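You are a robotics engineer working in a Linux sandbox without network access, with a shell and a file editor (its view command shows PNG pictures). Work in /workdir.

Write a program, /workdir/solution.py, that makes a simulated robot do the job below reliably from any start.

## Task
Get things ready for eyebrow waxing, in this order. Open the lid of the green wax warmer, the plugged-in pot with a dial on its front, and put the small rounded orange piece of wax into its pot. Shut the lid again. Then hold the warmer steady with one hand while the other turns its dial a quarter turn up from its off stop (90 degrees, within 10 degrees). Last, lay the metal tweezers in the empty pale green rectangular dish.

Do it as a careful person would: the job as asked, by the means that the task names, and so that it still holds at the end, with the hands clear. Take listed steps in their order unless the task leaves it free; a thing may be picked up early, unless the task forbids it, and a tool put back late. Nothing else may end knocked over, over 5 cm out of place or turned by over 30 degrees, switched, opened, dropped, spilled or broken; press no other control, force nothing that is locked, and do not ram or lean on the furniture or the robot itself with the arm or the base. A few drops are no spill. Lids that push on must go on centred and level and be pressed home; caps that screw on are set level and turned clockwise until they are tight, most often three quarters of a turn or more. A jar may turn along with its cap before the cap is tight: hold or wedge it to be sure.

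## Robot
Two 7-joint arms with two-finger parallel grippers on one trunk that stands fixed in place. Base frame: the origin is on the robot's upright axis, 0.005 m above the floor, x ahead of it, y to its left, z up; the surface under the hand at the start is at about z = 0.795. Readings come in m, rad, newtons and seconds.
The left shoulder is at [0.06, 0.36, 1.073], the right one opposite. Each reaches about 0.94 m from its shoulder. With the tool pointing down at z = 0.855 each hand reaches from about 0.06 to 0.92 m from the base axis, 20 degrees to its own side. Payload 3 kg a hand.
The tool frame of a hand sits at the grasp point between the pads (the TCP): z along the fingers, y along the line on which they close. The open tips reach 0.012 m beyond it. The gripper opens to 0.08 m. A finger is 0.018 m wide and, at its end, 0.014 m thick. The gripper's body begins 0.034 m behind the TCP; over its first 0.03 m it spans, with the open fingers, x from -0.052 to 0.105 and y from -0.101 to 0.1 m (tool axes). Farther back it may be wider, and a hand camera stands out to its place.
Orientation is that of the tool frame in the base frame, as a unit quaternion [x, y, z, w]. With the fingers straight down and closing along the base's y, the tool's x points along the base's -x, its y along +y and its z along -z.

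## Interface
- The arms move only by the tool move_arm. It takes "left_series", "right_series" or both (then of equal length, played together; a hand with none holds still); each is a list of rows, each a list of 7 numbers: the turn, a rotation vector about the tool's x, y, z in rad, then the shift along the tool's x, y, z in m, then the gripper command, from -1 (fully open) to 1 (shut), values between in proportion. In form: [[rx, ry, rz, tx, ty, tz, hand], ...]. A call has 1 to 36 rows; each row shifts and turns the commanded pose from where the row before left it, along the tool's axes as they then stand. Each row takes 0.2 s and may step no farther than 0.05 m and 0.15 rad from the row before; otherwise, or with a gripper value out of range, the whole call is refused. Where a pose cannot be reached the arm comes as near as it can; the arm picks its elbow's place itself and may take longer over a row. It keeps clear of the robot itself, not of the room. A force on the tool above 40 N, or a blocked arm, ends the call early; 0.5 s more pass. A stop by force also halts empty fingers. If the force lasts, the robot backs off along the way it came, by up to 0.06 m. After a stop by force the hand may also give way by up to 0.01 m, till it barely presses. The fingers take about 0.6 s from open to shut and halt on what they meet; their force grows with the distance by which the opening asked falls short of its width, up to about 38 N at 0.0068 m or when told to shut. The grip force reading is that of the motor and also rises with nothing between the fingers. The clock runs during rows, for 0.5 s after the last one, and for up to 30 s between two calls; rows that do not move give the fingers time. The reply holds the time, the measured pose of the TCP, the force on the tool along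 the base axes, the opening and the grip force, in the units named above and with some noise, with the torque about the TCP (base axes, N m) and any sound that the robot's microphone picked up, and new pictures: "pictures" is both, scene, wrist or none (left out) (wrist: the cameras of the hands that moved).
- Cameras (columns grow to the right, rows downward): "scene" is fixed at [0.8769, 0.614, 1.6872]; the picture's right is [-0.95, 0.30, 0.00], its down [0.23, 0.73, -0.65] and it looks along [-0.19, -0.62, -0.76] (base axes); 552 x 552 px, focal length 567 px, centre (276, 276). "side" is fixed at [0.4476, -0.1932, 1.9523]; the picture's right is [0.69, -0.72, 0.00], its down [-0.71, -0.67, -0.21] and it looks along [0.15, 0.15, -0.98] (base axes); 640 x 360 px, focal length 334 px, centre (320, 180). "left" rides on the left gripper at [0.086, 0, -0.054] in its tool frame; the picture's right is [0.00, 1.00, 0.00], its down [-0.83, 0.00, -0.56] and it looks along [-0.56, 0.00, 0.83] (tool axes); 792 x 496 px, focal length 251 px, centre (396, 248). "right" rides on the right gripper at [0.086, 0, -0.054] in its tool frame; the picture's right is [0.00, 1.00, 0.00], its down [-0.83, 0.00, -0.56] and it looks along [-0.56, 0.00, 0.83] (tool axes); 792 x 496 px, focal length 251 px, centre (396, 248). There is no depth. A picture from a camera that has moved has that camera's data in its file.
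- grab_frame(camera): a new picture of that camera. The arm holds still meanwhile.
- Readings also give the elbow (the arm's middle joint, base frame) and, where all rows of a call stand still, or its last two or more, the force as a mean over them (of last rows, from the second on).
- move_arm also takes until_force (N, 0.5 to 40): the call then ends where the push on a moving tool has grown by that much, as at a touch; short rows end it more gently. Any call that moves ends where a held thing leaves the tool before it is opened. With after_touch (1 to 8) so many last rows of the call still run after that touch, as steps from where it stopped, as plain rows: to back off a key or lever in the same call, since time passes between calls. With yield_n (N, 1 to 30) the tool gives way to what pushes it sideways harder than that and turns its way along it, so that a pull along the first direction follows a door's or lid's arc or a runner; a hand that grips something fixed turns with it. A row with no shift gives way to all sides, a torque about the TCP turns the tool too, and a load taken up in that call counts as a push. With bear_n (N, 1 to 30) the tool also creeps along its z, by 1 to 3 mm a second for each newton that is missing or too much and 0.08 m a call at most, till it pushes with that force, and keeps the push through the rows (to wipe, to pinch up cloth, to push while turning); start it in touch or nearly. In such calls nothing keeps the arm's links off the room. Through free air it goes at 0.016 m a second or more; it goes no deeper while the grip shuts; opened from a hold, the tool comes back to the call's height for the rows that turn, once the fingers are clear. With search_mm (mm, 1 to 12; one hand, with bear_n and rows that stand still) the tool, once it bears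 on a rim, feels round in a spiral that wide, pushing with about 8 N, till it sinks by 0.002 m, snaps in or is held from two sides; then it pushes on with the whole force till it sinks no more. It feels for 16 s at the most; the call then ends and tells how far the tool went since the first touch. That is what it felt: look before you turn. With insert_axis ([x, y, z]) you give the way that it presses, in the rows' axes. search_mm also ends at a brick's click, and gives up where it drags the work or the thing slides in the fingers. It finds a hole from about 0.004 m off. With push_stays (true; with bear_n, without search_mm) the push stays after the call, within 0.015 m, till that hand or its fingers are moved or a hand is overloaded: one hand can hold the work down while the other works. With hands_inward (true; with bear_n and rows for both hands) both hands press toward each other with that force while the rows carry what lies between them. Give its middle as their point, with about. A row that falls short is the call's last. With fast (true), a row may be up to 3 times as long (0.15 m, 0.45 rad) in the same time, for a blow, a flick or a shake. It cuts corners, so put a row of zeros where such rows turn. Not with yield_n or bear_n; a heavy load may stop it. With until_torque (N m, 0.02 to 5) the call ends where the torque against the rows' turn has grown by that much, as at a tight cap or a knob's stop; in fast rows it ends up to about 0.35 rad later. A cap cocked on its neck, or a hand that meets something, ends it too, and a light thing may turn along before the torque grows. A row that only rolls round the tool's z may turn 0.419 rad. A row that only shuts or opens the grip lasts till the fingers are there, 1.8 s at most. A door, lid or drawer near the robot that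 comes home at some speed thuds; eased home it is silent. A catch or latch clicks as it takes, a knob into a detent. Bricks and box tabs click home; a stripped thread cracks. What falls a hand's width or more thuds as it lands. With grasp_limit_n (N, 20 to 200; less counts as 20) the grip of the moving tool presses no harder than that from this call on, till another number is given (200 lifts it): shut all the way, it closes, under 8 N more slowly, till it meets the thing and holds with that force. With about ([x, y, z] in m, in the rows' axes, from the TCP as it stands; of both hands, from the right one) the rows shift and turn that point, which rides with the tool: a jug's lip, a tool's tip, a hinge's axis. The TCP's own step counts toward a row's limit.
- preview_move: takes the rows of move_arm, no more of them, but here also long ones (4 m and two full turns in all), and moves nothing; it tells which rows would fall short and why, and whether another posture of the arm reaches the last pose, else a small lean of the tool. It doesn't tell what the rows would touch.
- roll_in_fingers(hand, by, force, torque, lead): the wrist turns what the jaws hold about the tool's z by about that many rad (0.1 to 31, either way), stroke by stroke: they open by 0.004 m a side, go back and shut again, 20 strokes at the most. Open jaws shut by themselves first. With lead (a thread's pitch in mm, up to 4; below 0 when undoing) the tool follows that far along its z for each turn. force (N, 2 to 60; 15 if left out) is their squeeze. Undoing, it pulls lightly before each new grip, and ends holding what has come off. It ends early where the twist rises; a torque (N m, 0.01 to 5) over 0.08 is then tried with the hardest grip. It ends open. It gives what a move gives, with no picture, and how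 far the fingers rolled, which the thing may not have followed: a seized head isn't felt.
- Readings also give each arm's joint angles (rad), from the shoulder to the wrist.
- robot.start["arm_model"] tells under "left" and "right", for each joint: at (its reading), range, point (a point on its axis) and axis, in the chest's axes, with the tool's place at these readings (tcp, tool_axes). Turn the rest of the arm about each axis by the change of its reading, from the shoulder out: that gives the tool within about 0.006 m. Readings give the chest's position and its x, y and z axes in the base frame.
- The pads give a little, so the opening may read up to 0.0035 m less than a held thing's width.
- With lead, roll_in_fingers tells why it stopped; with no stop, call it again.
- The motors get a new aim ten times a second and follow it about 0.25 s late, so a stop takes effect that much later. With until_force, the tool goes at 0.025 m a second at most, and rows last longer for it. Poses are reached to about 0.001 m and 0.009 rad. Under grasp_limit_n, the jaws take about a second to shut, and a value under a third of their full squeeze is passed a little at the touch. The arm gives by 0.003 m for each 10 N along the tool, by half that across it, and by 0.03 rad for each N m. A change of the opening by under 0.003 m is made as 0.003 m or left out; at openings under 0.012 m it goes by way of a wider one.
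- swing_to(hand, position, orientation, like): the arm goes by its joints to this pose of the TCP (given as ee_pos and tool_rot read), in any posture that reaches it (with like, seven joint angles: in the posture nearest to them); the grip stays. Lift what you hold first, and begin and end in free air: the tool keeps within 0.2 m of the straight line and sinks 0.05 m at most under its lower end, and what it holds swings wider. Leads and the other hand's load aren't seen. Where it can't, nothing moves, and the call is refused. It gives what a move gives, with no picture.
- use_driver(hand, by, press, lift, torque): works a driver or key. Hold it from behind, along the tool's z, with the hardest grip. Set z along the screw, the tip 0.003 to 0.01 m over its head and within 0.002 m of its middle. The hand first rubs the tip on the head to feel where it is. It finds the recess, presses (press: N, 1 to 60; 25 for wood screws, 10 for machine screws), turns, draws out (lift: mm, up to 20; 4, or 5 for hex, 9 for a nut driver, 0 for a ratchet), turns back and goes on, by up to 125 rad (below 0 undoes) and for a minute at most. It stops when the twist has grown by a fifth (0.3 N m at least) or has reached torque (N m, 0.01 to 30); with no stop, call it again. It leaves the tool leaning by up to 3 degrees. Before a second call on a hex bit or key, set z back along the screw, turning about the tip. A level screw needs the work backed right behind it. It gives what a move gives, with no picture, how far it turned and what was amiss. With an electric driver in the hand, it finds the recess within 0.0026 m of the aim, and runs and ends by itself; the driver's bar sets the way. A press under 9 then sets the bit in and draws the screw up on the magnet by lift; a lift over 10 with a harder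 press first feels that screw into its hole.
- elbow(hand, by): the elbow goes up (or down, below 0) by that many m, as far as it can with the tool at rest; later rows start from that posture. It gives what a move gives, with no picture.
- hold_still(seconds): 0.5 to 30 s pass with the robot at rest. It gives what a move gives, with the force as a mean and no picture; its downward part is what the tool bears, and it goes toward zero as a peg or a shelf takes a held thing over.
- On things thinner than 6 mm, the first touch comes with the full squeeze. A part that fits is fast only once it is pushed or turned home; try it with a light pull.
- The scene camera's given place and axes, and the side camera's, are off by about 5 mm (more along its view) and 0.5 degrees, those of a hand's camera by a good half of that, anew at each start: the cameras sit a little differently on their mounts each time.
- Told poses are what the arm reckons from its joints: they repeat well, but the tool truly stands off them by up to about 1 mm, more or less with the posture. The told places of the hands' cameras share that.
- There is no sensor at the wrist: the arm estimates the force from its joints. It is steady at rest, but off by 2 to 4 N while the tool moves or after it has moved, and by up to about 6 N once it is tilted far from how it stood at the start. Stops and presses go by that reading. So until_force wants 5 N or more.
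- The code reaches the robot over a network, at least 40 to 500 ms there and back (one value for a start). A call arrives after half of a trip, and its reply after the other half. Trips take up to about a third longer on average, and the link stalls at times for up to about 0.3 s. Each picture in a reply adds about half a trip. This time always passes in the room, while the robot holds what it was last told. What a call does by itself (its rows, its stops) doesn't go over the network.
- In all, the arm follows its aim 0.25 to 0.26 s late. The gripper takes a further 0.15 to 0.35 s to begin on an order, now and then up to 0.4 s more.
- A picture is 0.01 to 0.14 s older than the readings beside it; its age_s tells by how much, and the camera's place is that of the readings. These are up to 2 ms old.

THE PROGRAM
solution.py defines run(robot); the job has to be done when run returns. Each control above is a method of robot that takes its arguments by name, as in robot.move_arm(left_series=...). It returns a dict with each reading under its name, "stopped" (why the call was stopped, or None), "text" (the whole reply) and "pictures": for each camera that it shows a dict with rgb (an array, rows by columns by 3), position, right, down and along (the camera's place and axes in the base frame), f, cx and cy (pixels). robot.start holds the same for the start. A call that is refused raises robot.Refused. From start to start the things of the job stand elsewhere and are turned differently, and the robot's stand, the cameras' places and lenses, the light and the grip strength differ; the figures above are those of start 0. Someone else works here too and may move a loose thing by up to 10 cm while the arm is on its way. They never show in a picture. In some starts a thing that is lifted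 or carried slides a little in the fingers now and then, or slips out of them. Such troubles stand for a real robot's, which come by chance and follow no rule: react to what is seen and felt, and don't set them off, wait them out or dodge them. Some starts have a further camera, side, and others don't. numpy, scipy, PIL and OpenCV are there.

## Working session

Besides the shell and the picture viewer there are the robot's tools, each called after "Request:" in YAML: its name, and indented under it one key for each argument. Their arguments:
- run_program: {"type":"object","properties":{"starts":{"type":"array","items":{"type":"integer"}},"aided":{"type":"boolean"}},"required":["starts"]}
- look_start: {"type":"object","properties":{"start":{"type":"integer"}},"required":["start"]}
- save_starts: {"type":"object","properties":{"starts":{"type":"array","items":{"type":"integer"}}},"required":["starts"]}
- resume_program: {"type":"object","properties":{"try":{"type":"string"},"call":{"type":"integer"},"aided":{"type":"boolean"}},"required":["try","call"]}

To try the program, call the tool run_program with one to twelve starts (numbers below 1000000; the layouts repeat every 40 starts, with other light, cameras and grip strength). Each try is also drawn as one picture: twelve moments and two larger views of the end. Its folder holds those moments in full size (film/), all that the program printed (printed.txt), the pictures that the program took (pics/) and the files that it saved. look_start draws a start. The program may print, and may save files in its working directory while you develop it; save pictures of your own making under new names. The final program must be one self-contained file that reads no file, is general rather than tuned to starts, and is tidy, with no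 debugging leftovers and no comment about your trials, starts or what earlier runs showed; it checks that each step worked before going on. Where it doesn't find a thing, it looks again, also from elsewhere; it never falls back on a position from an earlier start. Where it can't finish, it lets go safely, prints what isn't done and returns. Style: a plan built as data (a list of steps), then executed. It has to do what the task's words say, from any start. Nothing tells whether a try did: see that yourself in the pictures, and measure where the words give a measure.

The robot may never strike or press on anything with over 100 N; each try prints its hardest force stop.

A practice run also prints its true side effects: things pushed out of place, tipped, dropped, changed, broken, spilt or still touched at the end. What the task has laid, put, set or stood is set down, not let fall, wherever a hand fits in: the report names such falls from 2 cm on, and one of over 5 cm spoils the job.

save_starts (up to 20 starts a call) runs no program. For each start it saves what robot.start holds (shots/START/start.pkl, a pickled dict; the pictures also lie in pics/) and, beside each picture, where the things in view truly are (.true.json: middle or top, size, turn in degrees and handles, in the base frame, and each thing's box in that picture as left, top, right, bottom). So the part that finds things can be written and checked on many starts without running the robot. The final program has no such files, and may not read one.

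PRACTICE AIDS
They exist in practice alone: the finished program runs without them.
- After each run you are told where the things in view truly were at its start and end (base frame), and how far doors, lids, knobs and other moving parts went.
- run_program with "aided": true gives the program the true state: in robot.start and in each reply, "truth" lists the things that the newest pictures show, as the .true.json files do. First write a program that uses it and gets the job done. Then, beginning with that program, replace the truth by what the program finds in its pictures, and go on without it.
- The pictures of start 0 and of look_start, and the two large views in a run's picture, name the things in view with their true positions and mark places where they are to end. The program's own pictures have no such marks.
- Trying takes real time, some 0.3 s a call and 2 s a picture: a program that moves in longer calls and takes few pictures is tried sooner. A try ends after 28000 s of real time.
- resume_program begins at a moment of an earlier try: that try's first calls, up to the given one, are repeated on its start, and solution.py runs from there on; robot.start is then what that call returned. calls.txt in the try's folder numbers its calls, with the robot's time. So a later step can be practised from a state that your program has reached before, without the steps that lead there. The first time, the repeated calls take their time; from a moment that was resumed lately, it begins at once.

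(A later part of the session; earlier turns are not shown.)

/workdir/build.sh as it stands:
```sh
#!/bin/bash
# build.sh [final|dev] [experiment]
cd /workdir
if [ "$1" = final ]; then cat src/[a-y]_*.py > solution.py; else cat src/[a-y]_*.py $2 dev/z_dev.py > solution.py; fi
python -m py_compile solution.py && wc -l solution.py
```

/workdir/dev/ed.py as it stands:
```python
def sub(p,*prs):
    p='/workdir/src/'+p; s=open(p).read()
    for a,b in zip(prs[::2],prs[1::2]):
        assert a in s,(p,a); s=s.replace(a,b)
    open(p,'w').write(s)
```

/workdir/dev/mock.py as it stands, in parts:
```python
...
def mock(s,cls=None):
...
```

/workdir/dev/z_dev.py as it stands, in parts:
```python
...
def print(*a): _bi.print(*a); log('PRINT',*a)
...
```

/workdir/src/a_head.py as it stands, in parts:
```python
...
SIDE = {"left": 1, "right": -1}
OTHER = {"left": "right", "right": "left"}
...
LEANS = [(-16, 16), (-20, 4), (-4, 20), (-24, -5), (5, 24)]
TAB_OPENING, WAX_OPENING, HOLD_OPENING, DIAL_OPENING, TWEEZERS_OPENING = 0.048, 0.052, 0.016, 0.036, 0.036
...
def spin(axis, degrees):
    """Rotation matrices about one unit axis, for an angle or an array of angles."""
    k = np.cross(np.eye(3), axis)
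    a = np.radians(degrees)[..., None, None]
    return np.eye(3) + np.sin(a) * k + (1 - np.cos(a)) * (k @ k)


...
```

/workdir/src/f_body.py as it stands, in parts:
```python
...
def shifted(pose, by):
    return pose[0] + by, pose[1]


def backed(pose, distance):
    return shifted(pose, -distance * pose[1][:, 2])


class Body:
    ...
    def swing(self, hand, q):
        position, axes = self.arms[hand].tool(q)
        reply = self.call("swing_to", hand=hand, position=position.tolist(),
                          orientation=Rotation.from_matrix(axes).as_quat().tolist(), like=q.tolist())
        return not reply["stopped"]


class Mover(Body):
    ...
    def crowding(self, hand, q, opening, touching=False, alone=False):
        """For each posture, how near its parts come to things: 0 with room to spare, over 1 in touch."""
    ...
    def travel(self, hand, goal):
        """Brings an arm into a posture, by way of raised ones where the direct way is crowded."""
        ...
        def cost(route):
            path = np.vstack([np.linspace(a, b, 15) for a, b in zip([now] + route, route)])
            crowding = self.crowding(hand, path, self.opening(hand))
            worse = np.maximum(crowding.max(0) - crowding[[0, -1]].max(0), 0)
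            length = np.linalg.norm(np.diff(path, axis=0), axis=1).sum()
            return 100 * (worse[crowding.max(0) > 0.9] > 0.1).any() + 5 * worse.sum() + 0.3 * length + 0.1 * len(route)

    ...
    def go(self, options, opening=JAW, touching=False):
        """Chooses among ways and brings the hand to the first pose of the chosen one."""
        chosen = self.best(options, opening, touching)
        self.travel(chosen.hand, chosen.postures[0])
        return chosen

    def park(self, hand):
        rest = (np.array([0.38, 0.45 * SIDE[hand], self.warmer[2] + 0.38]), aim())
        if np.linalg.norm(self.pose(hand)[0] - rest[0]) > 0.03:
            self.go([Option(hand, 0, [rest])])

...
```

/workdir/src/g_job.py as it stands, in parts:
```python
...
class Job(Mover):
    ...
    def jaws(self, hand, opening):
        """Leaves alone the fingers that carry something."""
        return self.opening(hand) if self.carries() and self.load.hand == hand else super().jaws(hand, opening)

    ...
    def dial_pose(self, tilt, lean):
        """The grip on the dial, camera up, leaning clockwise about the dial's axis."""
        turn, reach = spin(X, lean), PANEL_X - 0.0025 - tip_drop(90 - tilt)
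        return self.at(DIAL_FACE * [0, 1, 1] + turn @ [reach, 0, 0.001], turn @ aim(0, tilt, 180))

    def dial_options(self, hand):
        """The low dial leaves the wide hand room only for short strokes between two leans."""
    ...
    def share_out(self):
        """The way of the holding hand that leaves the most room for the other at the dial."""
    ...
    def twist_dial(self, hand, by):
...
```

```bash
cd /workdir && cat src/g_job.py
```

```text
# ---------------------------------------------------------------- the job

Load = namedtuple("Load", "hand shape source")


def tip_drop(tilt):
    """How far the lowest edge of the fingertips lies under the TCP."""
    return TIP * np.cos(np.radians(tilt)) + 0.009 * abs(np.sin(np.radians(tilt)))


class Job(Mover):
    """The steps. Each one looks before it acts and raises Trouble unless it sees that it worked."""

    def __init__(self, robot):
        super().__init__(robot)
        self.load, self.level_known, self.mistaken = None, False, []
        self.survey_shifts = itertools.cycle((0.0, 0.09, -0.04))

    def at(self, point, axes):
        """A tool pose, given in the warmer's frame."""
        return place(self.warmer, point), spin(Z, self.warmer[3]) @ axes

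    # ------------------------------------------------------------ looking

    def survey(self):
        """Finds the warmer and maps what stands around it."""
        aside, views = next(self.survey_shifts), {hand: [] for hand in HANDS}
        for hand in HANDS:
            stations = [(np.array([x, (y + aside) * SIDE[hand], ROUGH_COUNTER + z]), aim(0, 15)) for x, y, z in STATIONS]
            if self.clutter:
                self.park(OTHER[hand])
                self.go([Option(hand, 0, stations)])
            for station in stations:
                self.move(hand, [station], step=0.045)
                views[hand].append(self.look(hand))
        nearest = [views[hand][i] for i in (2, 1) for hand in HANDS]
        pose, quality = find_warmer(nearest, ROUGH_COUNTER)
        if quality < WARMER_LEAST:
            raise Trouble("the wax warmer is not to be seen")
        self.warmer, self.lid, self.level_known = pose, lid_angle(nearest, pose), False
        points = [stereo_points(seen[1], seen[::2], pose[2] - 0.04, pose[2] + 0.35) for seen in views.values()]
        self.clutter = Clutter(np.vstack(points), pose)

    def see_warmer(self, hand):
        """Measures the warmer's pose from where the hand is; gives the view."""
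        view = self.look(hand)
        pose, quality = find_warmer([view], self.warmer[2], self.warmer, self.level_known)
        if quality < WARMER_LEAST:
            raise Lost("the wax warmer is no longer where it was")
        self.warmer = pose
        return view

    def near_warmer(self, options, opening=JAW, touching=False):
        """Goes to the start of a way at the warmer, following it if it has been moved; gives the view."""
        for _ in range(4):
            before = self.warmer
            view = self.see_warmer(self.go(options(), opening, touching).hand)
            if not has_moved(before, self.warmer):
                return view
        raise Lost("the wax warmer does not stay in its place")

    def read_lid(self, hand):
        """Measures the lid from half to the side, where its angle shows best."""
        self.jaws(hand, JAW)
        view = self.near_warmer(lambda: [
            Option(hand, abs(28 - aside) / 10, [self.at(turn @ [-0.13, 0, 0.21], turn @ aim(0, 32 + max(self.lid, 0) / 8))])
            for aside in (28, 18, 8) for turn in [spin(Z, -aside * SIDE[hand])]])
        self.lid = lid_angle([view], self.warmer)
        return self.lid

    def read_dial(self):
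        """Measures the dial from low in front of it."""
        def options(hands):
            return [Option(hand, 20 * z, [self.at([-0.115, 0.01, z], aim(0, tilt))])
                    for hand in hands for z in (0.13, 0.15, 0.17) for tilt in (40, 52)]

        hand = self.prefer(options(HANDS))
        self.jaws(hand, JAW)
        angle = dial_angle(self.near_warmer(lambda: options([hand])), self.warmer)
        if angle is None:
            raise Trouble("the dial's pointer is not to be seen")
        return angle

    def search(self, *shapes):
        """Finds loose things on the counter, looking from other places until they show."""
        found = {shape.name: (None, 0.0) for shape in shapes}
        for x, y, z in LOOKOUTS:
            views = []
            for hand in sorted(HANDS, key=lambda hand: -self.pose(hand)[0][0]):
                self.jaws(hand, JAW)
                self.go([Option(hand, 0, [(np.array([x, y * SIDE[hand], self.warmer[2] + z]), aim())])])
                views.append(self.look(hand))
            for shape in shapes:
                fit = find_shape(shape, views, self.warmer[2], doubted=[spot for name, spot in self.mistaken if name == shape.name])
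                found[shape.name] = max(found[shape.name], fit, key=lambda fit: fit[1])
            if all(found[shape.name][1] > shape.sure for shape in shapes):
                break
        for shape in shapes:
            if found[shape.name][1] < shape.least:
                raise Trouble(f"no {shape.name} to be seen")
        return [found[shape.name][0] for shape in shapes]

    def near_thing(self, shape, pose, options, opening):
        """Brings a hand over a loose thing, following it if it has been moved; gives the way down."""
        for _ in range(4):
            before, view = pose, self.look(self.go(options(pose, None), opening).hand)
            pose, quality = find_shape(shape, [view], pose[2], pose[:2], (0.18, 0.18))
            if quality < shape.least:
                break
            if not has_moved(before, pose, shape.symmetry):
                return self.go(options(pose, view), opening)
        self.mistaken.append((shape.name, before))
        raise Trouble(f"no {shape.name} at the expected place")

    # ------------------------------------------------------------ taking and setting down

    def lower(self, hand, way, onto=False):
        """Goes down a way, gently at the end; with onto, till the fingertips have felt the ground."""
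        self.move(hand, way[:-1], step=0.02)
        self.move(hand, [shifted(way[-1], -0.005 * Z * onto)], step=0.003, until_force=6)
        if onto:
            self.move(hand, [shifted(self.pose(hand), 0.0007 * Z)])
        return np.linalg.norm(self.pose(hand)[0] - way[-1][0])

    def take(self, shape, chosen, opening, onto=False):
        hand, way = chosen.hand, chosen.way
        self.jaws(hand, opening)
        if self.lower(hand, way, onto) < 0.008:
            self.jaws(hand, 0)
            self.load = Load(hand, shape, chosen)
        self.move(hand, way[1:2], step=0.015)
        self.check_load(shape)

    def check_load(self, shape):
        if not self.carries():
            raise Trouble(f"no {shape.name} in the fingers")

    def carries(self):
        if self.load and self.opening(self.load.hand) < self.load.shape.thinnest:
            self.load = None
        return self.load is not None

    def jaws(self, hand, opening):
        """Leaves alone the fingers that carry something."""
        return self.opening(hand) if self.carries() and self.load.hand == hand else super().jaws(hand, opening)

    def release(self, way, by):
        hand, self.load = self.load.hand, None
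        self.jaws(hand, self.opening(hand) + by)
        self.move(hand, way, step=0.015)

    def let_go(self):
        """Sets a carried thing back down where it was taken."""
        if self.carries():
            chosen = self.go([self.load.source._replace(cost=0)], self.opening(self.load.hand))
            self.lower(chosen.hand, chosen.way)
            self.release(chosen.way[:1], 0.016)

    # ------------------------------------------------------------ lid

    def lid_options(self, goals, hands):
        """Ways to the tab and with it round the hinge. The last pose only keeps some reach to spare."""
        options = []
        for hand, (number, goal), low, high in itertools.product(hands, enumerate(goals), (42, 52), (62, 74, 86)):
            way, opens = [], goal > self.lid
            for share in np.linspace(0, 1, 9):
                angle = self.lid + share * (goal - self.lid)
                # A shrinking arc bears down on the light warmer instead of lifting it.
                reach = TAB_REACH + 0.002 * self.lid / 90 - (0.002 * share ** 2 if opens else 0.0015 * min(1, 4 * share))
                way.append(backed(self.at(lid_points(HINGE - reach * X, angle), aim(0, low + (high - low) * angle / 90)), 0.006))
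            cost = 0.3 * number + abs(low - 52) / 100 + abs(high - 74) / 100
            options.append(Option(hand, cost, [backed(way[0], 0.04), *way, shifted(way[-1], 0.005 * X * opens)], (goal, low, high)))
        return options

    def swing_lid(self, hand, goals):
        """Pinches the lid's tab from both sides and leads it to one of some angles."""
        self.jaws(hand, TAB_OPENING)
        if self.lid < 30:
            self.near_warmer(lambda: self.lid_options(goals, [hand]), TAB_OPENING, True)
            self.level_known = True
        chosen = self.go(self.lid_options(goals, [hand]), TAB_OPENING, True)
        ahead, pinch, *arc, end, _ = chosen.way
        try:
            if not self.move(hand, [ahead, pinch], step=0.005, until_force=8):
                raise Trouble("the fingers met something on their way to the lid's tab")
            if abs(self.jaws(hand, 0) - TAB_WIDTH) > 0.006:
                raise Trouble("the fingers missed the lid's tab")
            self.lid = max(chosen.detail[0], 0)
            if self.move(hand, arc, step=0.01):
                self.move(hand, [end], step=0.004, until_force=12)
        finally:
            self.jaws(hand, TAB_OPENING)
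            self.move(hand, [backed(self.pose(hand), 0.04)], step=0.015)

    def open_lid(self):
        hand = self.prefer(self.lid_options(LID_GOALS, HANDS), TAB_OPENING, True)
        if self.read_lid(hand) < LID_OPEN:
            self.swing_lid(hand, LID_GOALS)
            if self.read_lid(hand) < LID_OPEN:
                raise Trouble(f"the lid stands at {self.lid:.0f} degrees")

    def shut_lid(self):
        self.read_lid(max(HANDS, key=lambda hand: self.pose(hand)[0][0]))
        hand = self.prefer(self.lid_options([LID_HOME], HANDS), TAB_OPENING, True)
        self.swing_lid(hand, [LID_HOME])
        if self.read_lid(hand) > LID_SHUT:
            raise Trouble(f"the lid stands at {self.lid:.0f} degrees")

    # ------------------------------------------------------------ wax

    def pot_options(self, hands):
        options = []
        for hand, heading, tilt, z in itertools.product(hands, (0, 12, 24), (14, 22, 30, 38), (0.078, 0.082, 0.086, 0.09)):
            turn = spin(Z, -heading * SIDE[hand])
            for height in (0.15, 0.2):
                points = turn @ [-0.11, 0, height], [-0.008, 0, z + 0.055], [-0.002, 0, z]
                options.append(Option(hand, 150 * (z - 0.078) + tilt / 100 + 4 * height,
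                                      [self.at(point, turn @ aim(0, tilt)) for point in points], (heading, tilt, z)))
        return options

    @staticmethod
    def wax_options(hand, pose, view):
        """Grips from above; with a view, those count less whose fingers would not land on bare counter."""
        options = []
        for heading in range(-180, 180, 30):
            spots = place([*pose[:3], heading], [[x, y, 0.005] for x in (-0.009, 0, 0.009) for y in (-0.04, -0.033, 0.033, 0.04)])
            marks = strength(view.colours(spots) - view.colours(spots, 5.0)).mean() if view else 0
            for tilt in (0, 12, 22, -15, -30):
                grip = (pose[:3] + (0.005 + tip_drop(tilt)) * Z, aim(heading, tilt))
                grip = shifted(grip, -0.005 * grip[1][:, 2] * [1, 1, 0])
                options.append(Option(hand, abs(tilt - 10) / 60 + abs(heading) / 600 + 8 * max(marks - 0.06, 0),
                                      [shifted(grip, z * Z) for z in (0.11, 0.06, 0.03, 0)], (heading, tilt)))
        return options

    def wax_in_pot(self, hand):
        self.jaws(hand, JAW)
        view = self.near_warmer(lambda: [Option(hand, tilt / 100, [self.at([-0.04, 0, 0.2], aim(-heading * SIDE[hand], tilt))])
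                                         for heading in (0, 12, 24) for tilt in (14, 22, 30)])
        pose, quality = find_shape(WAX, [view], self.warmer[2] + POT_FLOOR, self.warmer[:2], (0.06, 0.06))
        return quality > 0.5 and np.linalg.norm(pose[:2] - self.warmer[:2]) < POT_RADIUS

    def load_wax(self):
        if not self.carries():
            if self.lid < LID_OPEN:
                self.open_lid()
            try:
                pose, = self.search(WAX)
            except Trouble:
                if self.wax_in_pot(self.prefer(self.pot_options(HANDS), 2 * WAX_RADIUS, True)):
                    return
                raise
            able = [hand for hand in HANDS if self.rank(self.wax_options(hand, pose, None), WAX_OPENING, alone=True)]
            hand = self.prefer(self.pot_options(able), 2 * WAX_RADIUS, True)
            self.take(WAX, self.near_thing(WAX, pose, partial(self.wax_options, hand), WAX_OPENING), WAX_OPENING)
        hand = self.load.hand
        self.near_warmer(lambda: self.pot_options([hand]), 2 * WAX_RADIUS, True)
        way = self.go(self.pot_options([hand]), 2 * WAX_RADIUS, True).way
        self.check_load(WAX)
        if self.lower(hand, way) > 0.015:
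            self.move(hand, way[1:2])
            raise Trouble("the hand met something on its way into the pot")
        self.release(way[1:2], 0.008)
        if not self.wax_in_pot(hand):
            raise Trouble("the wax is not to be seen in the pot")

    # ------------------------------------------------------------ dial

    def dial_pose(self, tilt, lean):
        """The grip on the dial, camera up, leaning clockwise about the dial's axis."""
        turn, reach = spin(X, lean), PANEL_X - 0.0025 - tip_drop(90 - tilt)
        return self.at(DIAL_FACE * [0, 1, 1] + turn @ [reach, 0, 0.001], turn @ aim(0, tilt, 180))

    def dial_options(self, hand):
        """The low dial leaves the wide hand room only for short strokes between two leans."""
        options = []
        for tilt, (low, high) in itertools.product((38, 45, 52, 60), LEANS):
            middle = self.dial_pose(tilt, (low + high) / 2)
            way = [shifted(middle, spin(Z, self.warmer[3]) @ [-0.12, 0, 0.075]), backed(middle, 0.035),
                   self.dial_pose(tilt, low), self.dial_pose(tilt, high)]
            options.append(Option(hand, 12 / (high - low), way, (tilt, low, high)))
        return options

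    def hold_options(self, hand):
        """Ways to set both pads down on the warmer's shoulder, on the hand's own side."""
        options = []
        for around, heading, tilt, flip in itertools.product(range(50, 141, 10), range(-90, 21, 15), range(6, 55, 8), (1, -1)):
            turn = spin(Z, around * SIDE[hand])
            along, normal = aim(heading * SIDE[hand], tilt)[:, 2], turn @ SHOULDER_NORMAL
            if along @ normal < -0.3:
                across = flip * unit(np.cross(along, normal))
                axes = np.c_[np.cross(across, along), across, along]
                touch = self.at(turn @ HOLD_POINT - axes @ [-0.009 * flip, 0, TIP], axes)
                options.append(Option(hand, 0, [touch, shifted(touch, 0.045 * Z)], (around, heading, tilt, flip)))
        return options

    def share_out(self):
        """The way of the holding hand that leaves the most room for the other at the dial."""
        best = (np.inf, None)
        for hand in HANDS:
            holds = self.rank(self.hold_options(hand), HOLD_OPENING, True, seeds=4)
            turns = {turn.detail: turn for turn in self.rank(self.dial_options(OTHER[hand]), DIAL_OPENING, True)[::-1]}
            if not holds:
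                continue
            balls = self.arms[hand].balls(np.array([hold.postures[0] for hold in holds]), HOLD_OPENING)
            for turn in turns.values():
                theirs = self.arms[turn.hand].balls(turn.postures[1:], DIAL_OPENING)
                crowding = np.max([self.arms_crowding(hand, balls, centres) for centres in theirs], 0)
                cost = turn.cost + np.array([hold.cost for hold in holds]) + np.where(crowding < 1, 4 * crowding ** 2, np.inf)
                if cost.min() < best[0]:
                    best = (cost.min(), holds[cost.argmin()])
        if best[1] is None:
            raise Trouble("there is no room for both hands at the warmer")
        return best[1]

    def steady(self, hand, touch, above):
        """Comes down on the warmer and keeps pressing."""
        self.move(hand, [above, shifted(touch, -0.012 * Z)], step=0.003, until_force=6)
        self.play(hand, np.zeros((8, 6)), bear_n=HOLD_FORCE, push_stays=True, insert_axis=(-Z @ touch[1]).tolist())
        if abs(self.pose(hand)[0][2] - touch[0][2]) > 0.015:
            raise Trouble("the holding hand missed the warmer")

    def twist_dial(self, hand, by):
        self.jaws(hand, JAW)
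        before = self.warmer
        self.near_warmer(lambda: self.dial_options(hand), DIAL_OPENING, True)
        if has_moved(before, self.warmer):
            raise Trouble("the warmer has left the holding hand")
        self.jaws(hand, DIAL_OPENING)
        chosen = self.go(self.dial_options(hand), DIAL_OPENING, True)
        (afar, ahead, *_), (tilt, low, high) = chosen.way, chosen.detail
        count = int(abs(by) / (high - low)) + 1
        stroke = [self.dial_pose(tilt, (low + high) / 2 + share * by / count) for share in np.linspace(-0.5, 0.5, 5)]
        try:
            self.move(hand, [ahead, backed(stroke[0], 0.025)], step=0.02)
            if not self.move(hand, stroke[:1], step=0.004, until_force=8):
                raise Trouble("the fingers met something on their way to the dial")
            for number in range(count):
                if number:
                    self.jaws(hand, DIAL_OPENING)
                    self.move(hand, stroke[-2::-1])
                if abs(self.jaws(hand, 0) - 2 * DIAL_RADIUS) > 0.006:
                    raise Trouble("the fingers missed the dial")
                self.move(hand, stroke[1:], turn=0.08)
        finally:
            self.jaws(hand, DIAL_OPENING)
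            self.move(hand, [backed(self.pose(hand), 0.025), ahead, afar], step=0.02)

    def turn_dial(self):
        missing = DIAL_GOAL - self.read_dial()
        if abs(missing) > DIAL_TOLERANCE:
            self.clear_hands()
            hold = self.share_out()
            self.jaws(hold.hand, HOLD_OPENING)
            self.travel(hold.hand, hold.postures[1])
            try:
                self.steady(hold.hand, *hold.way)
                self.twist_dial(OTHER[hold.hand], missing)
            finally:
                self.move(hold.hand, hold.way[1:], step=0.015)
            self.park(OTHER[hold.hand])
            missing = DIAL_GOAL - self.read_dial()
        if abs(missing) > DIAL_TOLERANCE:
            raise Trouble(f"the dial stands at {DIAL_GOAL - missing:.0f} degrees")

    # ------------------------------------------------------------ tweezers

    @staticmethod
    def lengthwise_options(hand, height, pose, view=None):
        """Ways straight down onto a long thing, with the fingers closing across it."""
        options = []
        for heading, tilt in itertools.product((0, 180), (0, 15, -15, -30)):
            grip = (pose[:3] + (height + tip_drop(tilt)) * Z, aim(pose[3] + heading, tilt))
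            options.append(Option(hand, abs(tilt) / 8, [shifted(grip, z * Z) for z in (0.12, 0.06, 0.024, 0)], (heading, tilt)))
        return options

    def lay_tweezers(self):
        if self.carries():
            dish, = self.search(DISH)
        else:
            dish, pose = self.search(DISH, TWEEZERS)
            hand = self.prefer([Option(hand, a.cost + b.cost, [a.way[-1], a.way[0], b.way[0], b.way[-1]]) for hand in HANDS
                                for a in self.lengthwise_options(hand, 0, pose)
                                for b in self.lengthwise_options(hand, DISH_FLOOR, dish)], TWEEZERS_OPENING)
            chosen = self.near_thing(TWEEZERS, pose, partial(self.lengthwise_options, hand, 0), TWEEZERS_OPENING)
            self.take(TWEEZERS, chosen, TWEEZERS_OPENING, onto=True)
        hand = self.load.hand
        way = self.near_thing(DISH, dish, partial(self.lengthwise_options, hand, DISH_FLOOR), TWEEZERS_OPENING).way
        self.check_load(TWEEZERS)
        if self.lower(hand, way, onto=True) > 0.012:
            self.move(hand, way[:1])
            raise Trouble("the hand met something on its way into the dish")
        self.release(way[:1], 0.014)
        self.jaws(hand, JAW)
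        view = self.look(hand)
        dish, _ = find_shape(DISH, [view], dish[2], way[0][0][:2], (0.12, 0.12))
        pose, quality = find_shape(TWEEZERS, [view], dish[2] + DISH_FLOOR, dish[:2], (0.07, 0.07))
        ends = (place(pose, TWEEZERS.outline) - dish[:3]) @ spin(Z, dish[3])
        if quality < TWEEZERS.least - 0.1 or (np.abs(ends[:, :2]) > [DISH_LENGTH / 2, DISH_WIDTH / 2]).any():
            raise Trouble("the tweezers are not to be seen in the dish")
```

```bash
cd /workdir && cat dev/z_dev.py dev/lg.sh dev/ed.py dev/mock.py dev/tp.py dev/lib.py dev/common.py dev/mont.py
```

```text
# ---- dev logging
import pickle as _pk, time as _tm, traceback as _tb, builtins as _bi
np.set_printoptions(precision=3, suppress=True, linewidth=220)
_LOG=open('log.txt','w'); _T={}; _SH=[]
def log(*a): _bi.print(*a,file=_LOG,flush=True)
def print(*a): _bi.print(*a); log('PRINT',*a)
def _who(): return '/'.join(f.name for f in _tb.extract_stack()[:-2] if f.filename==_who.__code__.co_filename and f.name not in('run','_run','call','play','<lambda>','<listcomp>','_w','_call','_look','_choose','execute','attempt'))
_c0=Body.call; _N=[0]
def _wt():
    piv=np.array(_T['wax warmer lid']['pivot']); d=np.array(_T['wax warmer dial']['pivot'])
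    yaw=bearing(piv-d)-np.degrees(np.arctan2(-.01,.151)); Rw=spin(Z,yaw)
    return np.array([*(piv-Rw@[.0685,0,.101]+d-Rw@[-.0825,.01,.041])/2,yaw])
def _call(self,name,**k):
    for t in self.robot.start.get('truth',[]): _T.setdefault(t['name'],t)
    try: r=_c0(self,name,**k)
    except Exception as e: log('REFUSED',_who(),name,e); raise
    _N[0]+=1
    for t in r.get('truth',[]): _T[t['name']]=t
    if name!='grab_frame':
        h=k.get('hand') or ('left' if 'left_series' in k else 'right'); p=self.pose(h)[0]; W=getattr(self,'warmer',None)
        extra=[l for l in r['text'].split('\n') if l and not l.startswith(("left","right","chest","time_s"))]
        log(_N[0],r['time_s'],_who(),h[0],p,'' if W is None else np.round(1000*(p-W[:3])@spin(Z,W[3]),1),'F',self.force(h),*(['oF',self.force(OTHER[h]),round(1000*(self.pose(OTHER[h])[0][2]-W[2]),1)] if 'twist' in _who() else []),'w',self.opening(h),*(['STOP',r['stopped'][11:75]] if r['stopped'] else []),*[e[:150] for e in extra if not e.startswith('stopped')],*(['dq',np.abs(self.joints(h)-k['like']).max().round(2)] if 'like' in k else []))
    else: self._pic=r['pictures'][k['camera']]
    return r
Body.call=_call
_l0=Body.look
def _look(self,cam):
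    v=_l0(self,cam); p=dict(self._pic); p.update(cam=cam,tag=_who(),truth=dict(_T),pose={h:self.pose(h) for h in HANDS},width={h:self.opening(h) for h in HANDS},joints={h:self.joints(h) for h in HANDS},warmer=getattr(self,'warmer',None),lid=getattr(self,'lid',None))
    p['rgb']=cv2.imencode('.png',p['rgb'])[1]
    _SH.append(p); log(_N[0],'pic',len(_SH)-1,cam,p['tag'],*(['TRUE W',_wt(),'lid',_T['wax warmer lid']['now'],'dial',_T['wax warmer dial']['now']] if 'wax warmer dial' in _T and 'wax warmer lid' in _T else [])); return v
Body.look=_look
def _wrap(n):
    f=globals()[n]
    def _w(*a,**k):
        t=_tm.process_time(); r=f(*a,**k); log('  ',n,getattr(a[0],'name',''),r,'%.1fs'%(_tm.process_time()-t)); return r
    globals()[n]=_w
for _n in('find_warmer','lid_angle','dial_angle','find_shape'): _wrap(_n)
_ch=Mover.rank
def _choose(self,options,*a,**k):
    t=_tm.process_time(); r=_ch(self,options,*a,**k)
    if r: o=r[0]; log('   rank',_who(),len(options),len(r),o.hand,'cost %.2f'%o.cost,o.detail,'crowd',self.crowding(o.hand,o.postures,*a[:3]).max(0).round(2),'q',o.postures[0].round(2),'%.1fs'%(_tm.process_time()-t))
    else: log('   rank',_who(),'NONE')
    return r
Mover.rank=_choose
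_run=run
def run(robot):
    try: _run(robot)
    finally:
        _pk.dump(_SH,open('shots.pkl','wb')); _pk.dump({k:v for k,v in robot.start.items() if k!='pictures'},open('start.pkl','wb'))
#!/bin/bash
# lg.sh run pattern
grep -v "travel/" /workdir/runs/$1/log.txt | sed 's/ q \[.*//; s/ \([lr]\) \[[^]]*\]/ \1/; s/  */ /g; s/array//; s/near_warmer.//; s/\(\.[0-9][0-9][0-9]\)[0-9]*/\1/g' | cut -c1-170 | grep -v "rank.*\(park\|read_\|search\)" | grep -E "$2"
def sub(p,*prs):
    p='/workdir/src/'+p; s=open(p).read()
    for a,b in zip(prs[::2],prs[1::2]):
        assert a in s,(p,a); s=s.replace(a,b)
    open(p,'w').write(s)
from lib import *
import lib
if not os.path.exists('pts.npy'):
    sh=views(loadshots('../runs/008_start22')); v=[p['view'] for p in sh]
    P=np.vstack([stereo_points(v[2],[v[1],v[3]],.76,1.15),stereo_points(v[6],[v[5],v[7]],.76,1.15)])
    np.save('pts.npy',(P-[.833,-.063,.803])@spin(Z,-2.7))
PTS=np.load('pts.npy')
class R:
    class Refused(Exception): pass
def mock(s,cls=None):
    r=R(); r.start=load(s); j=(cls or Mover)(r); T=truth(s); O,Rw,yaw=wtrue(T); j.warmer=np.array([*O,yaw]); j.T=T
    j.clutter=Clutter(place([*O,yaw if yaw<15 else 6],PTS),j.warmer)
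    def setq(h,q):
        p,a=j.arms[h].tool(q); j.readings.update({h+'_joint angles':q,h+'_ee_pos':p,h+'_tool_rot':Rotation.from_matrix(a).as_quat()}); return True
    def move(h,way,*a,**k):
        q=j.joints(h)[None]
        for w in way: q,ok=j.arms[h].solve(q,*w)
        return setq(h,q[0]) and ok[0]
    def jaws(h,w,**k): j.readings[h+'_grip_width']=w; return w
    j.swing=setq; j.move=move; j.jaws=jaws
    for h in HANDS: j.park(h)
    return j
from mock import *
for s in map(int,sys.argv[1:]):
    j=mock(s,Job); j.lid=j.T['wax warmer lid']['now']; print(s,j.warmer,end=' ')
    def show(n,O,w,t):
        r=j.rank(O,w,t); o=r[:1]
        print('|',n,f"{o[0].hand[0]} {o[0].cost:.1f} {o[0].detail}" if o else 'NONE',end=' '); return r
    r=show('lid',j.lid_options(LID_GOALS,HANDS),.04,True); j.lid=r[0].detail[0] if r else 80
    show('pot',j.pot_options(HANDS),.032,True)
    j.lid=0; t=time.time()
    try:
        h=j.share_out(); print('| hold',h.hand,round(h.cost,1),h.detail,round(time.time()-t),end=' '); j.jaws(h.hand,.016); j.swing(h.hand,h.postures[0]); g=OTHER[h.hand]
        o=j.go(j.dial_options(g),.036,True); print(o.detail,j.crowding(g,o.postures,.036,True).max(0))
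    except Trouble as e: print(e)
import glob as _g
for _f in sorted(_g.glob('/workdir/src/[a-y]_*.py')): exec(compile(open(_f).read(),_f,'exec'))
from common import *
from mont import mont
import time,sys
np.set_printoptions(precision=2,suppress=True,linewidth=200)
def draw(rgb,view,ends,box=None,zoom=3,gain=None,col=(255,255,0),pts=None,pad=12):
    px=view.project(ends) if len(ends) else np.zeros((0,2))
    pp=view.project(pts) if pts is not None else np.zeros((0,2))
    al=np.vstack([px,pp])
    if box is None: box=[*np.maximum(al.min(0)-pad,0).astype(int),*(al.max(0)+pad).astype(int)]
    im=rgb[box[1]:box[3],box[0]:box[2]]
    if im.size==0: return np.zeros((50,50,3),np.uint8)
    if zoom>20: zoom=zoom/max(im.shape[:2])
    im=np.clip(im*(gain or 235/max(np.percentile(im,99.5),1)),0,255).astype(np.uint8)
    im=cv2.resize(im,None,fx=zoom,fy=zoom,interpolation=cv2.INTER_CUBIC)
    f=lambda p:tuple(np.round(((np.clip(p,-999,1999)-box[:2]+.5)*zoom-.5)*8).astype(int))
    for a,b in zip(px[0::2],px[1::2]):
        m=(a+b)/2; d=unit(b-a)*2.5/zoom; cv2.line(im,f(m-d),f(m+d),col,1,cv2.LINE_AA,3)
    for p in pp: cv2.circle(im,f(p),8,(0,255,255),-1,cv2.LINE_AA,3)
    return im
def rawview(p,shift=0):
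    ax=np.array([p['right'],p['down'],p['along']],float).T
    return View(p,np.array(p['position'])+ax@(np.zeros(3)+shift),ax)
def views(sh):
    off={}
    for p in sh:
        h=p['cam']
        if h not in HANDS: p['view']=rawview(p); continue
        if h not in off: off[h]=camera_offset(p,*p['pose'][h],p['width'][h])
        p['view']=hand_view(p,off[h],*p['pose'][h],p['width'][h])
    return sh
import pickle, json, glob, os, numpy as np
def starts():
    return sorted(int(s) for s in os.listdir('/workdir/shots') if os.path.exists(f'/workdir/shots/{s}/start.pkl'))
def load(s):
    return pickle.load(open(f'/workdir/shots/{s}/start.pkl','rb'))
def truth(s):
    out={}
    for f in sorted(glob.glob(f'/workdir/shots/{s}/pics/*.true.json')):
        cam=f.split('_')[-1].split('.')[0]
        for t in json.load(open(f))['things']:
            e=out.setdefault(t['name'],dict(t,cams=[]))
            if 'box' in t: e['cams'].append(cam)
    return out
def shots(pat='/workdir/runs/006_start*'):
    return {int(d.split('start')[-1]):loadshots(d) for d in sorted(glob.glob(pat))}
def loadshots(d):
    import cv2
    sh=pickle.load(open(d+'/shots.pkl','rb'))
    for p in sh:
        if p['rgb'].ndim<3: p['rgb']=cv2.imdecode(p['rgb'],1)
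    return sh
class _B: pass
def wtrue(t):
    from base import wframe
    b=_B(); b.truth=t; return wframe(b)
import sys,pickle,numpy as np
from PIL import Image
def mont(ims,out,cols=2,scale=1):
    ims=[Image.fromarray(i) if isinstance(i,np.ndarray) else i for i in ims]
    ims=[i.resize((int(i.width*scale),int(i.height*scale)),Image.BICUBIC) for i in ims]
    w=max(i.width for i in ims); h=max(i.height for i in ims)
    im=Image.new('RGB',(cols*w,-(-len(ims)//cols)*h))
    for k,i in enumerate(ims): im.paste(i,((k%cols)*w,(k//cols)*h))
    im.save(out,quality=90)
if __name__=='__main__':
    from common import loadshots; sh=loadshots(sys.argv[1])
    idx=[int(x) for x in sys.argv[2].split(',')] if len(sys.argv)>2 and sys.argv[2]!='a' else range(len(sh))
    mont([sh[i]['rgb'] for i in idx],'/workdir/dev/m.jpg',int(sys.argv[3]) if len(sys.argv)>3 else 2,float(sys.argv[4]) if len(sys.argv)>4 else 1)
    print([(i,sh[i]['cam'],sh[i]['tag']) for i in idx])
```

View /workdir/start0/pics/000_scene.png

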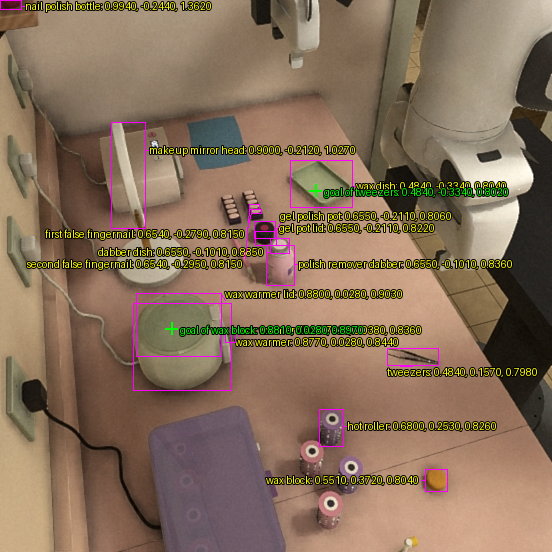

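```bash
cd /workdir/dev && cat > /tmp/p.py <<'E'
from ed import sub
sub('g_job.py',
'''        for tilt, (low, high) in itertools.product((38, 45, 52, 60), LEANS):
            middle = self.dial_pose(tilt, (low + high) / 2)
            way = [shifted(middle, spin(Z, self.warmer[3]) @ [-0.12, 0, 0.075]), backed(middle, 0.035),
''','''        for tilt, (low, high) in itertools.product((38, 45, 52, 60), LEANS):
            middle = self.dial_pose(tilt, (low + high) / 2)
            way = [shifted(middle, spin(Z, self.warmer[3]) @ [-0.11, 0.025 * SIDE[hand], 0.07]), backed(middle, 0.035),
''',
'''        """The way of the holding hand that leaves the most room for the other at the dial."""
        best = (np.inf, None)''','''        """The ways of the holding and of the turning hand that leave each other the most room."""
        best = (np.inf, None, None)''',
'turn.postures[1:]','turn.postures',
'best = (cost.min(), holds[cost.argmin()])','best = (cost.min(), holds[cost.argmin()], turn)',
'        return best[1]\n','        return best[1:]\n',
'''            hold = self.share_out()
            self.jaws(hold.hand, HOLD_OPENING)
''','''            hold, turn = self.share_out()
            self.travel(turn.hand, turn.postures[0])
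            self.jaws(hold.hand, HOLD_OPENING)
''','self.twist_dial(OTHER[hold.hand], missing)','self.twist_dial(turn.hand, missing)','self.park(OTHER[hold.hand])','self.park(hold.hand)')
E
python /tmp/p.py 2>&1 || PYTHONPATH=. python /tmp/p.py
cat > tp.py <<'E'
from mock import *
for s in map(int,sys.argv[1:]):
    j=mock(s,Job); print(s,j.warmer,end=' ')
    j.lid=0; t=time.time()
    try:
        h,u=j.share_out(); print('| hold',h.hand,round(h.cost,1),h.detail,u.detail,round(time.time()-t),end=' '); j.travel(u.hand,u.postures[0]); j.jaws(h.hand,.016); j.travel(h.hand,h.postures[1]); j.swing(h.hand,h.postures[0]); g=u.hand
        o=j.go(j.dial_options(g),.036,True); print(o.detail,j.crowding(g,o.postures,.036,True).max(0),j.crowding(h.hand,h.postures,.016,True).max(0)); j.swing(h.hand,h.postures[1]); j.park(h.hand)
    except Trouble as e: print(e)
E
(python tp.py 0 1 3 11 17 18 > /tmp/a.txt & python tp.py 12 32 33 35 38 6 > /tmp/b.txt; wait; cat /tmp/a.txt /tmp/b.txt)
```

```text
Traceback (most recent call last):
  File "/tmp/p.py", line 1, in <module>
    from ed import sub
ModuleNotFoundError: No module named 'ed'
0 [ 0.88  0.03  0.8  -0.38] | hold left 1.3 (80, -30, 22, 1) (45, -4, 20) 4 (45, -4, 20) [0.09 0.8  0.33 0.71] [0.   0.58 0.   0.4 ]
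1 [ 0.88 -0.06  0.8  -4.99] | hold right 1.4 (110, -45, 54, -1) (52, -24, -5) 4 (52, -24, -5) [0.1  0.   0.   0.91] [0.   0.65 0.   0.15]
3 [0.85 0.03 0.81 2.27] | hold left 1.8 (70, -45, 22, 1) (52, -20, 4) 4 (45, -20, 4) [0.39 0.   0.   0.64] [0.   0.77 0.   0.37]
11 [ 0.88 -0.05  0.79  0.76] | hold right 1.6 (110, -45, 54, -1) (52, -24, -5) 4 (52, -24, -5) [0.24 0.   0.   0.91] [0.   0.73 0.   0.2 ]
17 [ 0.86 -0.05  0.79  0.38] | hold left 1.5 (80, -30, 30, 1) (60, -20, 4) 4 (60, -24, -5) [0.37 0.   0.35 0.84] [0.   0.67 0.   0.84]
18 [0.84 0.08 0.8  5.69] | hold left 0.7 (70, -15, 6, 1) (45, -4, 20) 5 (45, -4, 20) [0.08 0.7  0.33 0.23] [0.   0.17 0.   0.  ]
12 [0.81 0.02 0.79 3.79] | hold left 0.7 (60, -30, 6, 1) (52, -20, 4) 6 (52, -20, 4) [0.09 0.07 0.   0.33] [0.   0.25 0.   0.  ]
32 [ 0.86 -0.11  0.8  -5.74] | hold right 3.5 (80, 15, 14, -1) (60, -24, -5) 4 (60, -24, -5) [0.   0.1  0.35 0.46] [0.69 0.99 0.   0.  ]
33 [ 0.85  0.14  0.8  25.1 ] | hold left 0.7 (50, -45, 6, 1) (45, -24, -5) 3 (45, -24, -5) [0.74 0.27 0.   0.17] [0.   0.23 0.   0.  ]
35 [0.88 0.03 0.81 4.17] | hold left 1.7 (70, -30, 22, 1) (45, -4, 20) 4 (45, -4, 20) [0.19 0.72 0.33 0.58] [0.   0.75 0.   0.23]
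38 [ 0.85 -0.12  0.81 -6.92] | hold right 3.2 (80, 15, 14, -1) (60, -20, 4) 4 (60, -20, 4) [0.07 0.4  0.   0.47] [0.64 0.94 0.   0.41]
6 [ 0.79 -0.13  0.8  -6.11] | hold left 0.9 (80, -60, 22, -1) (60, -24, -5) 5 (60, -24, -5) [0.04 0.09 0.35 0.51] [0.   0.44 0.   0.  ]
```

```bash
cd /workdir && ./build.sh dev
```

```text
1251 solution.py
```

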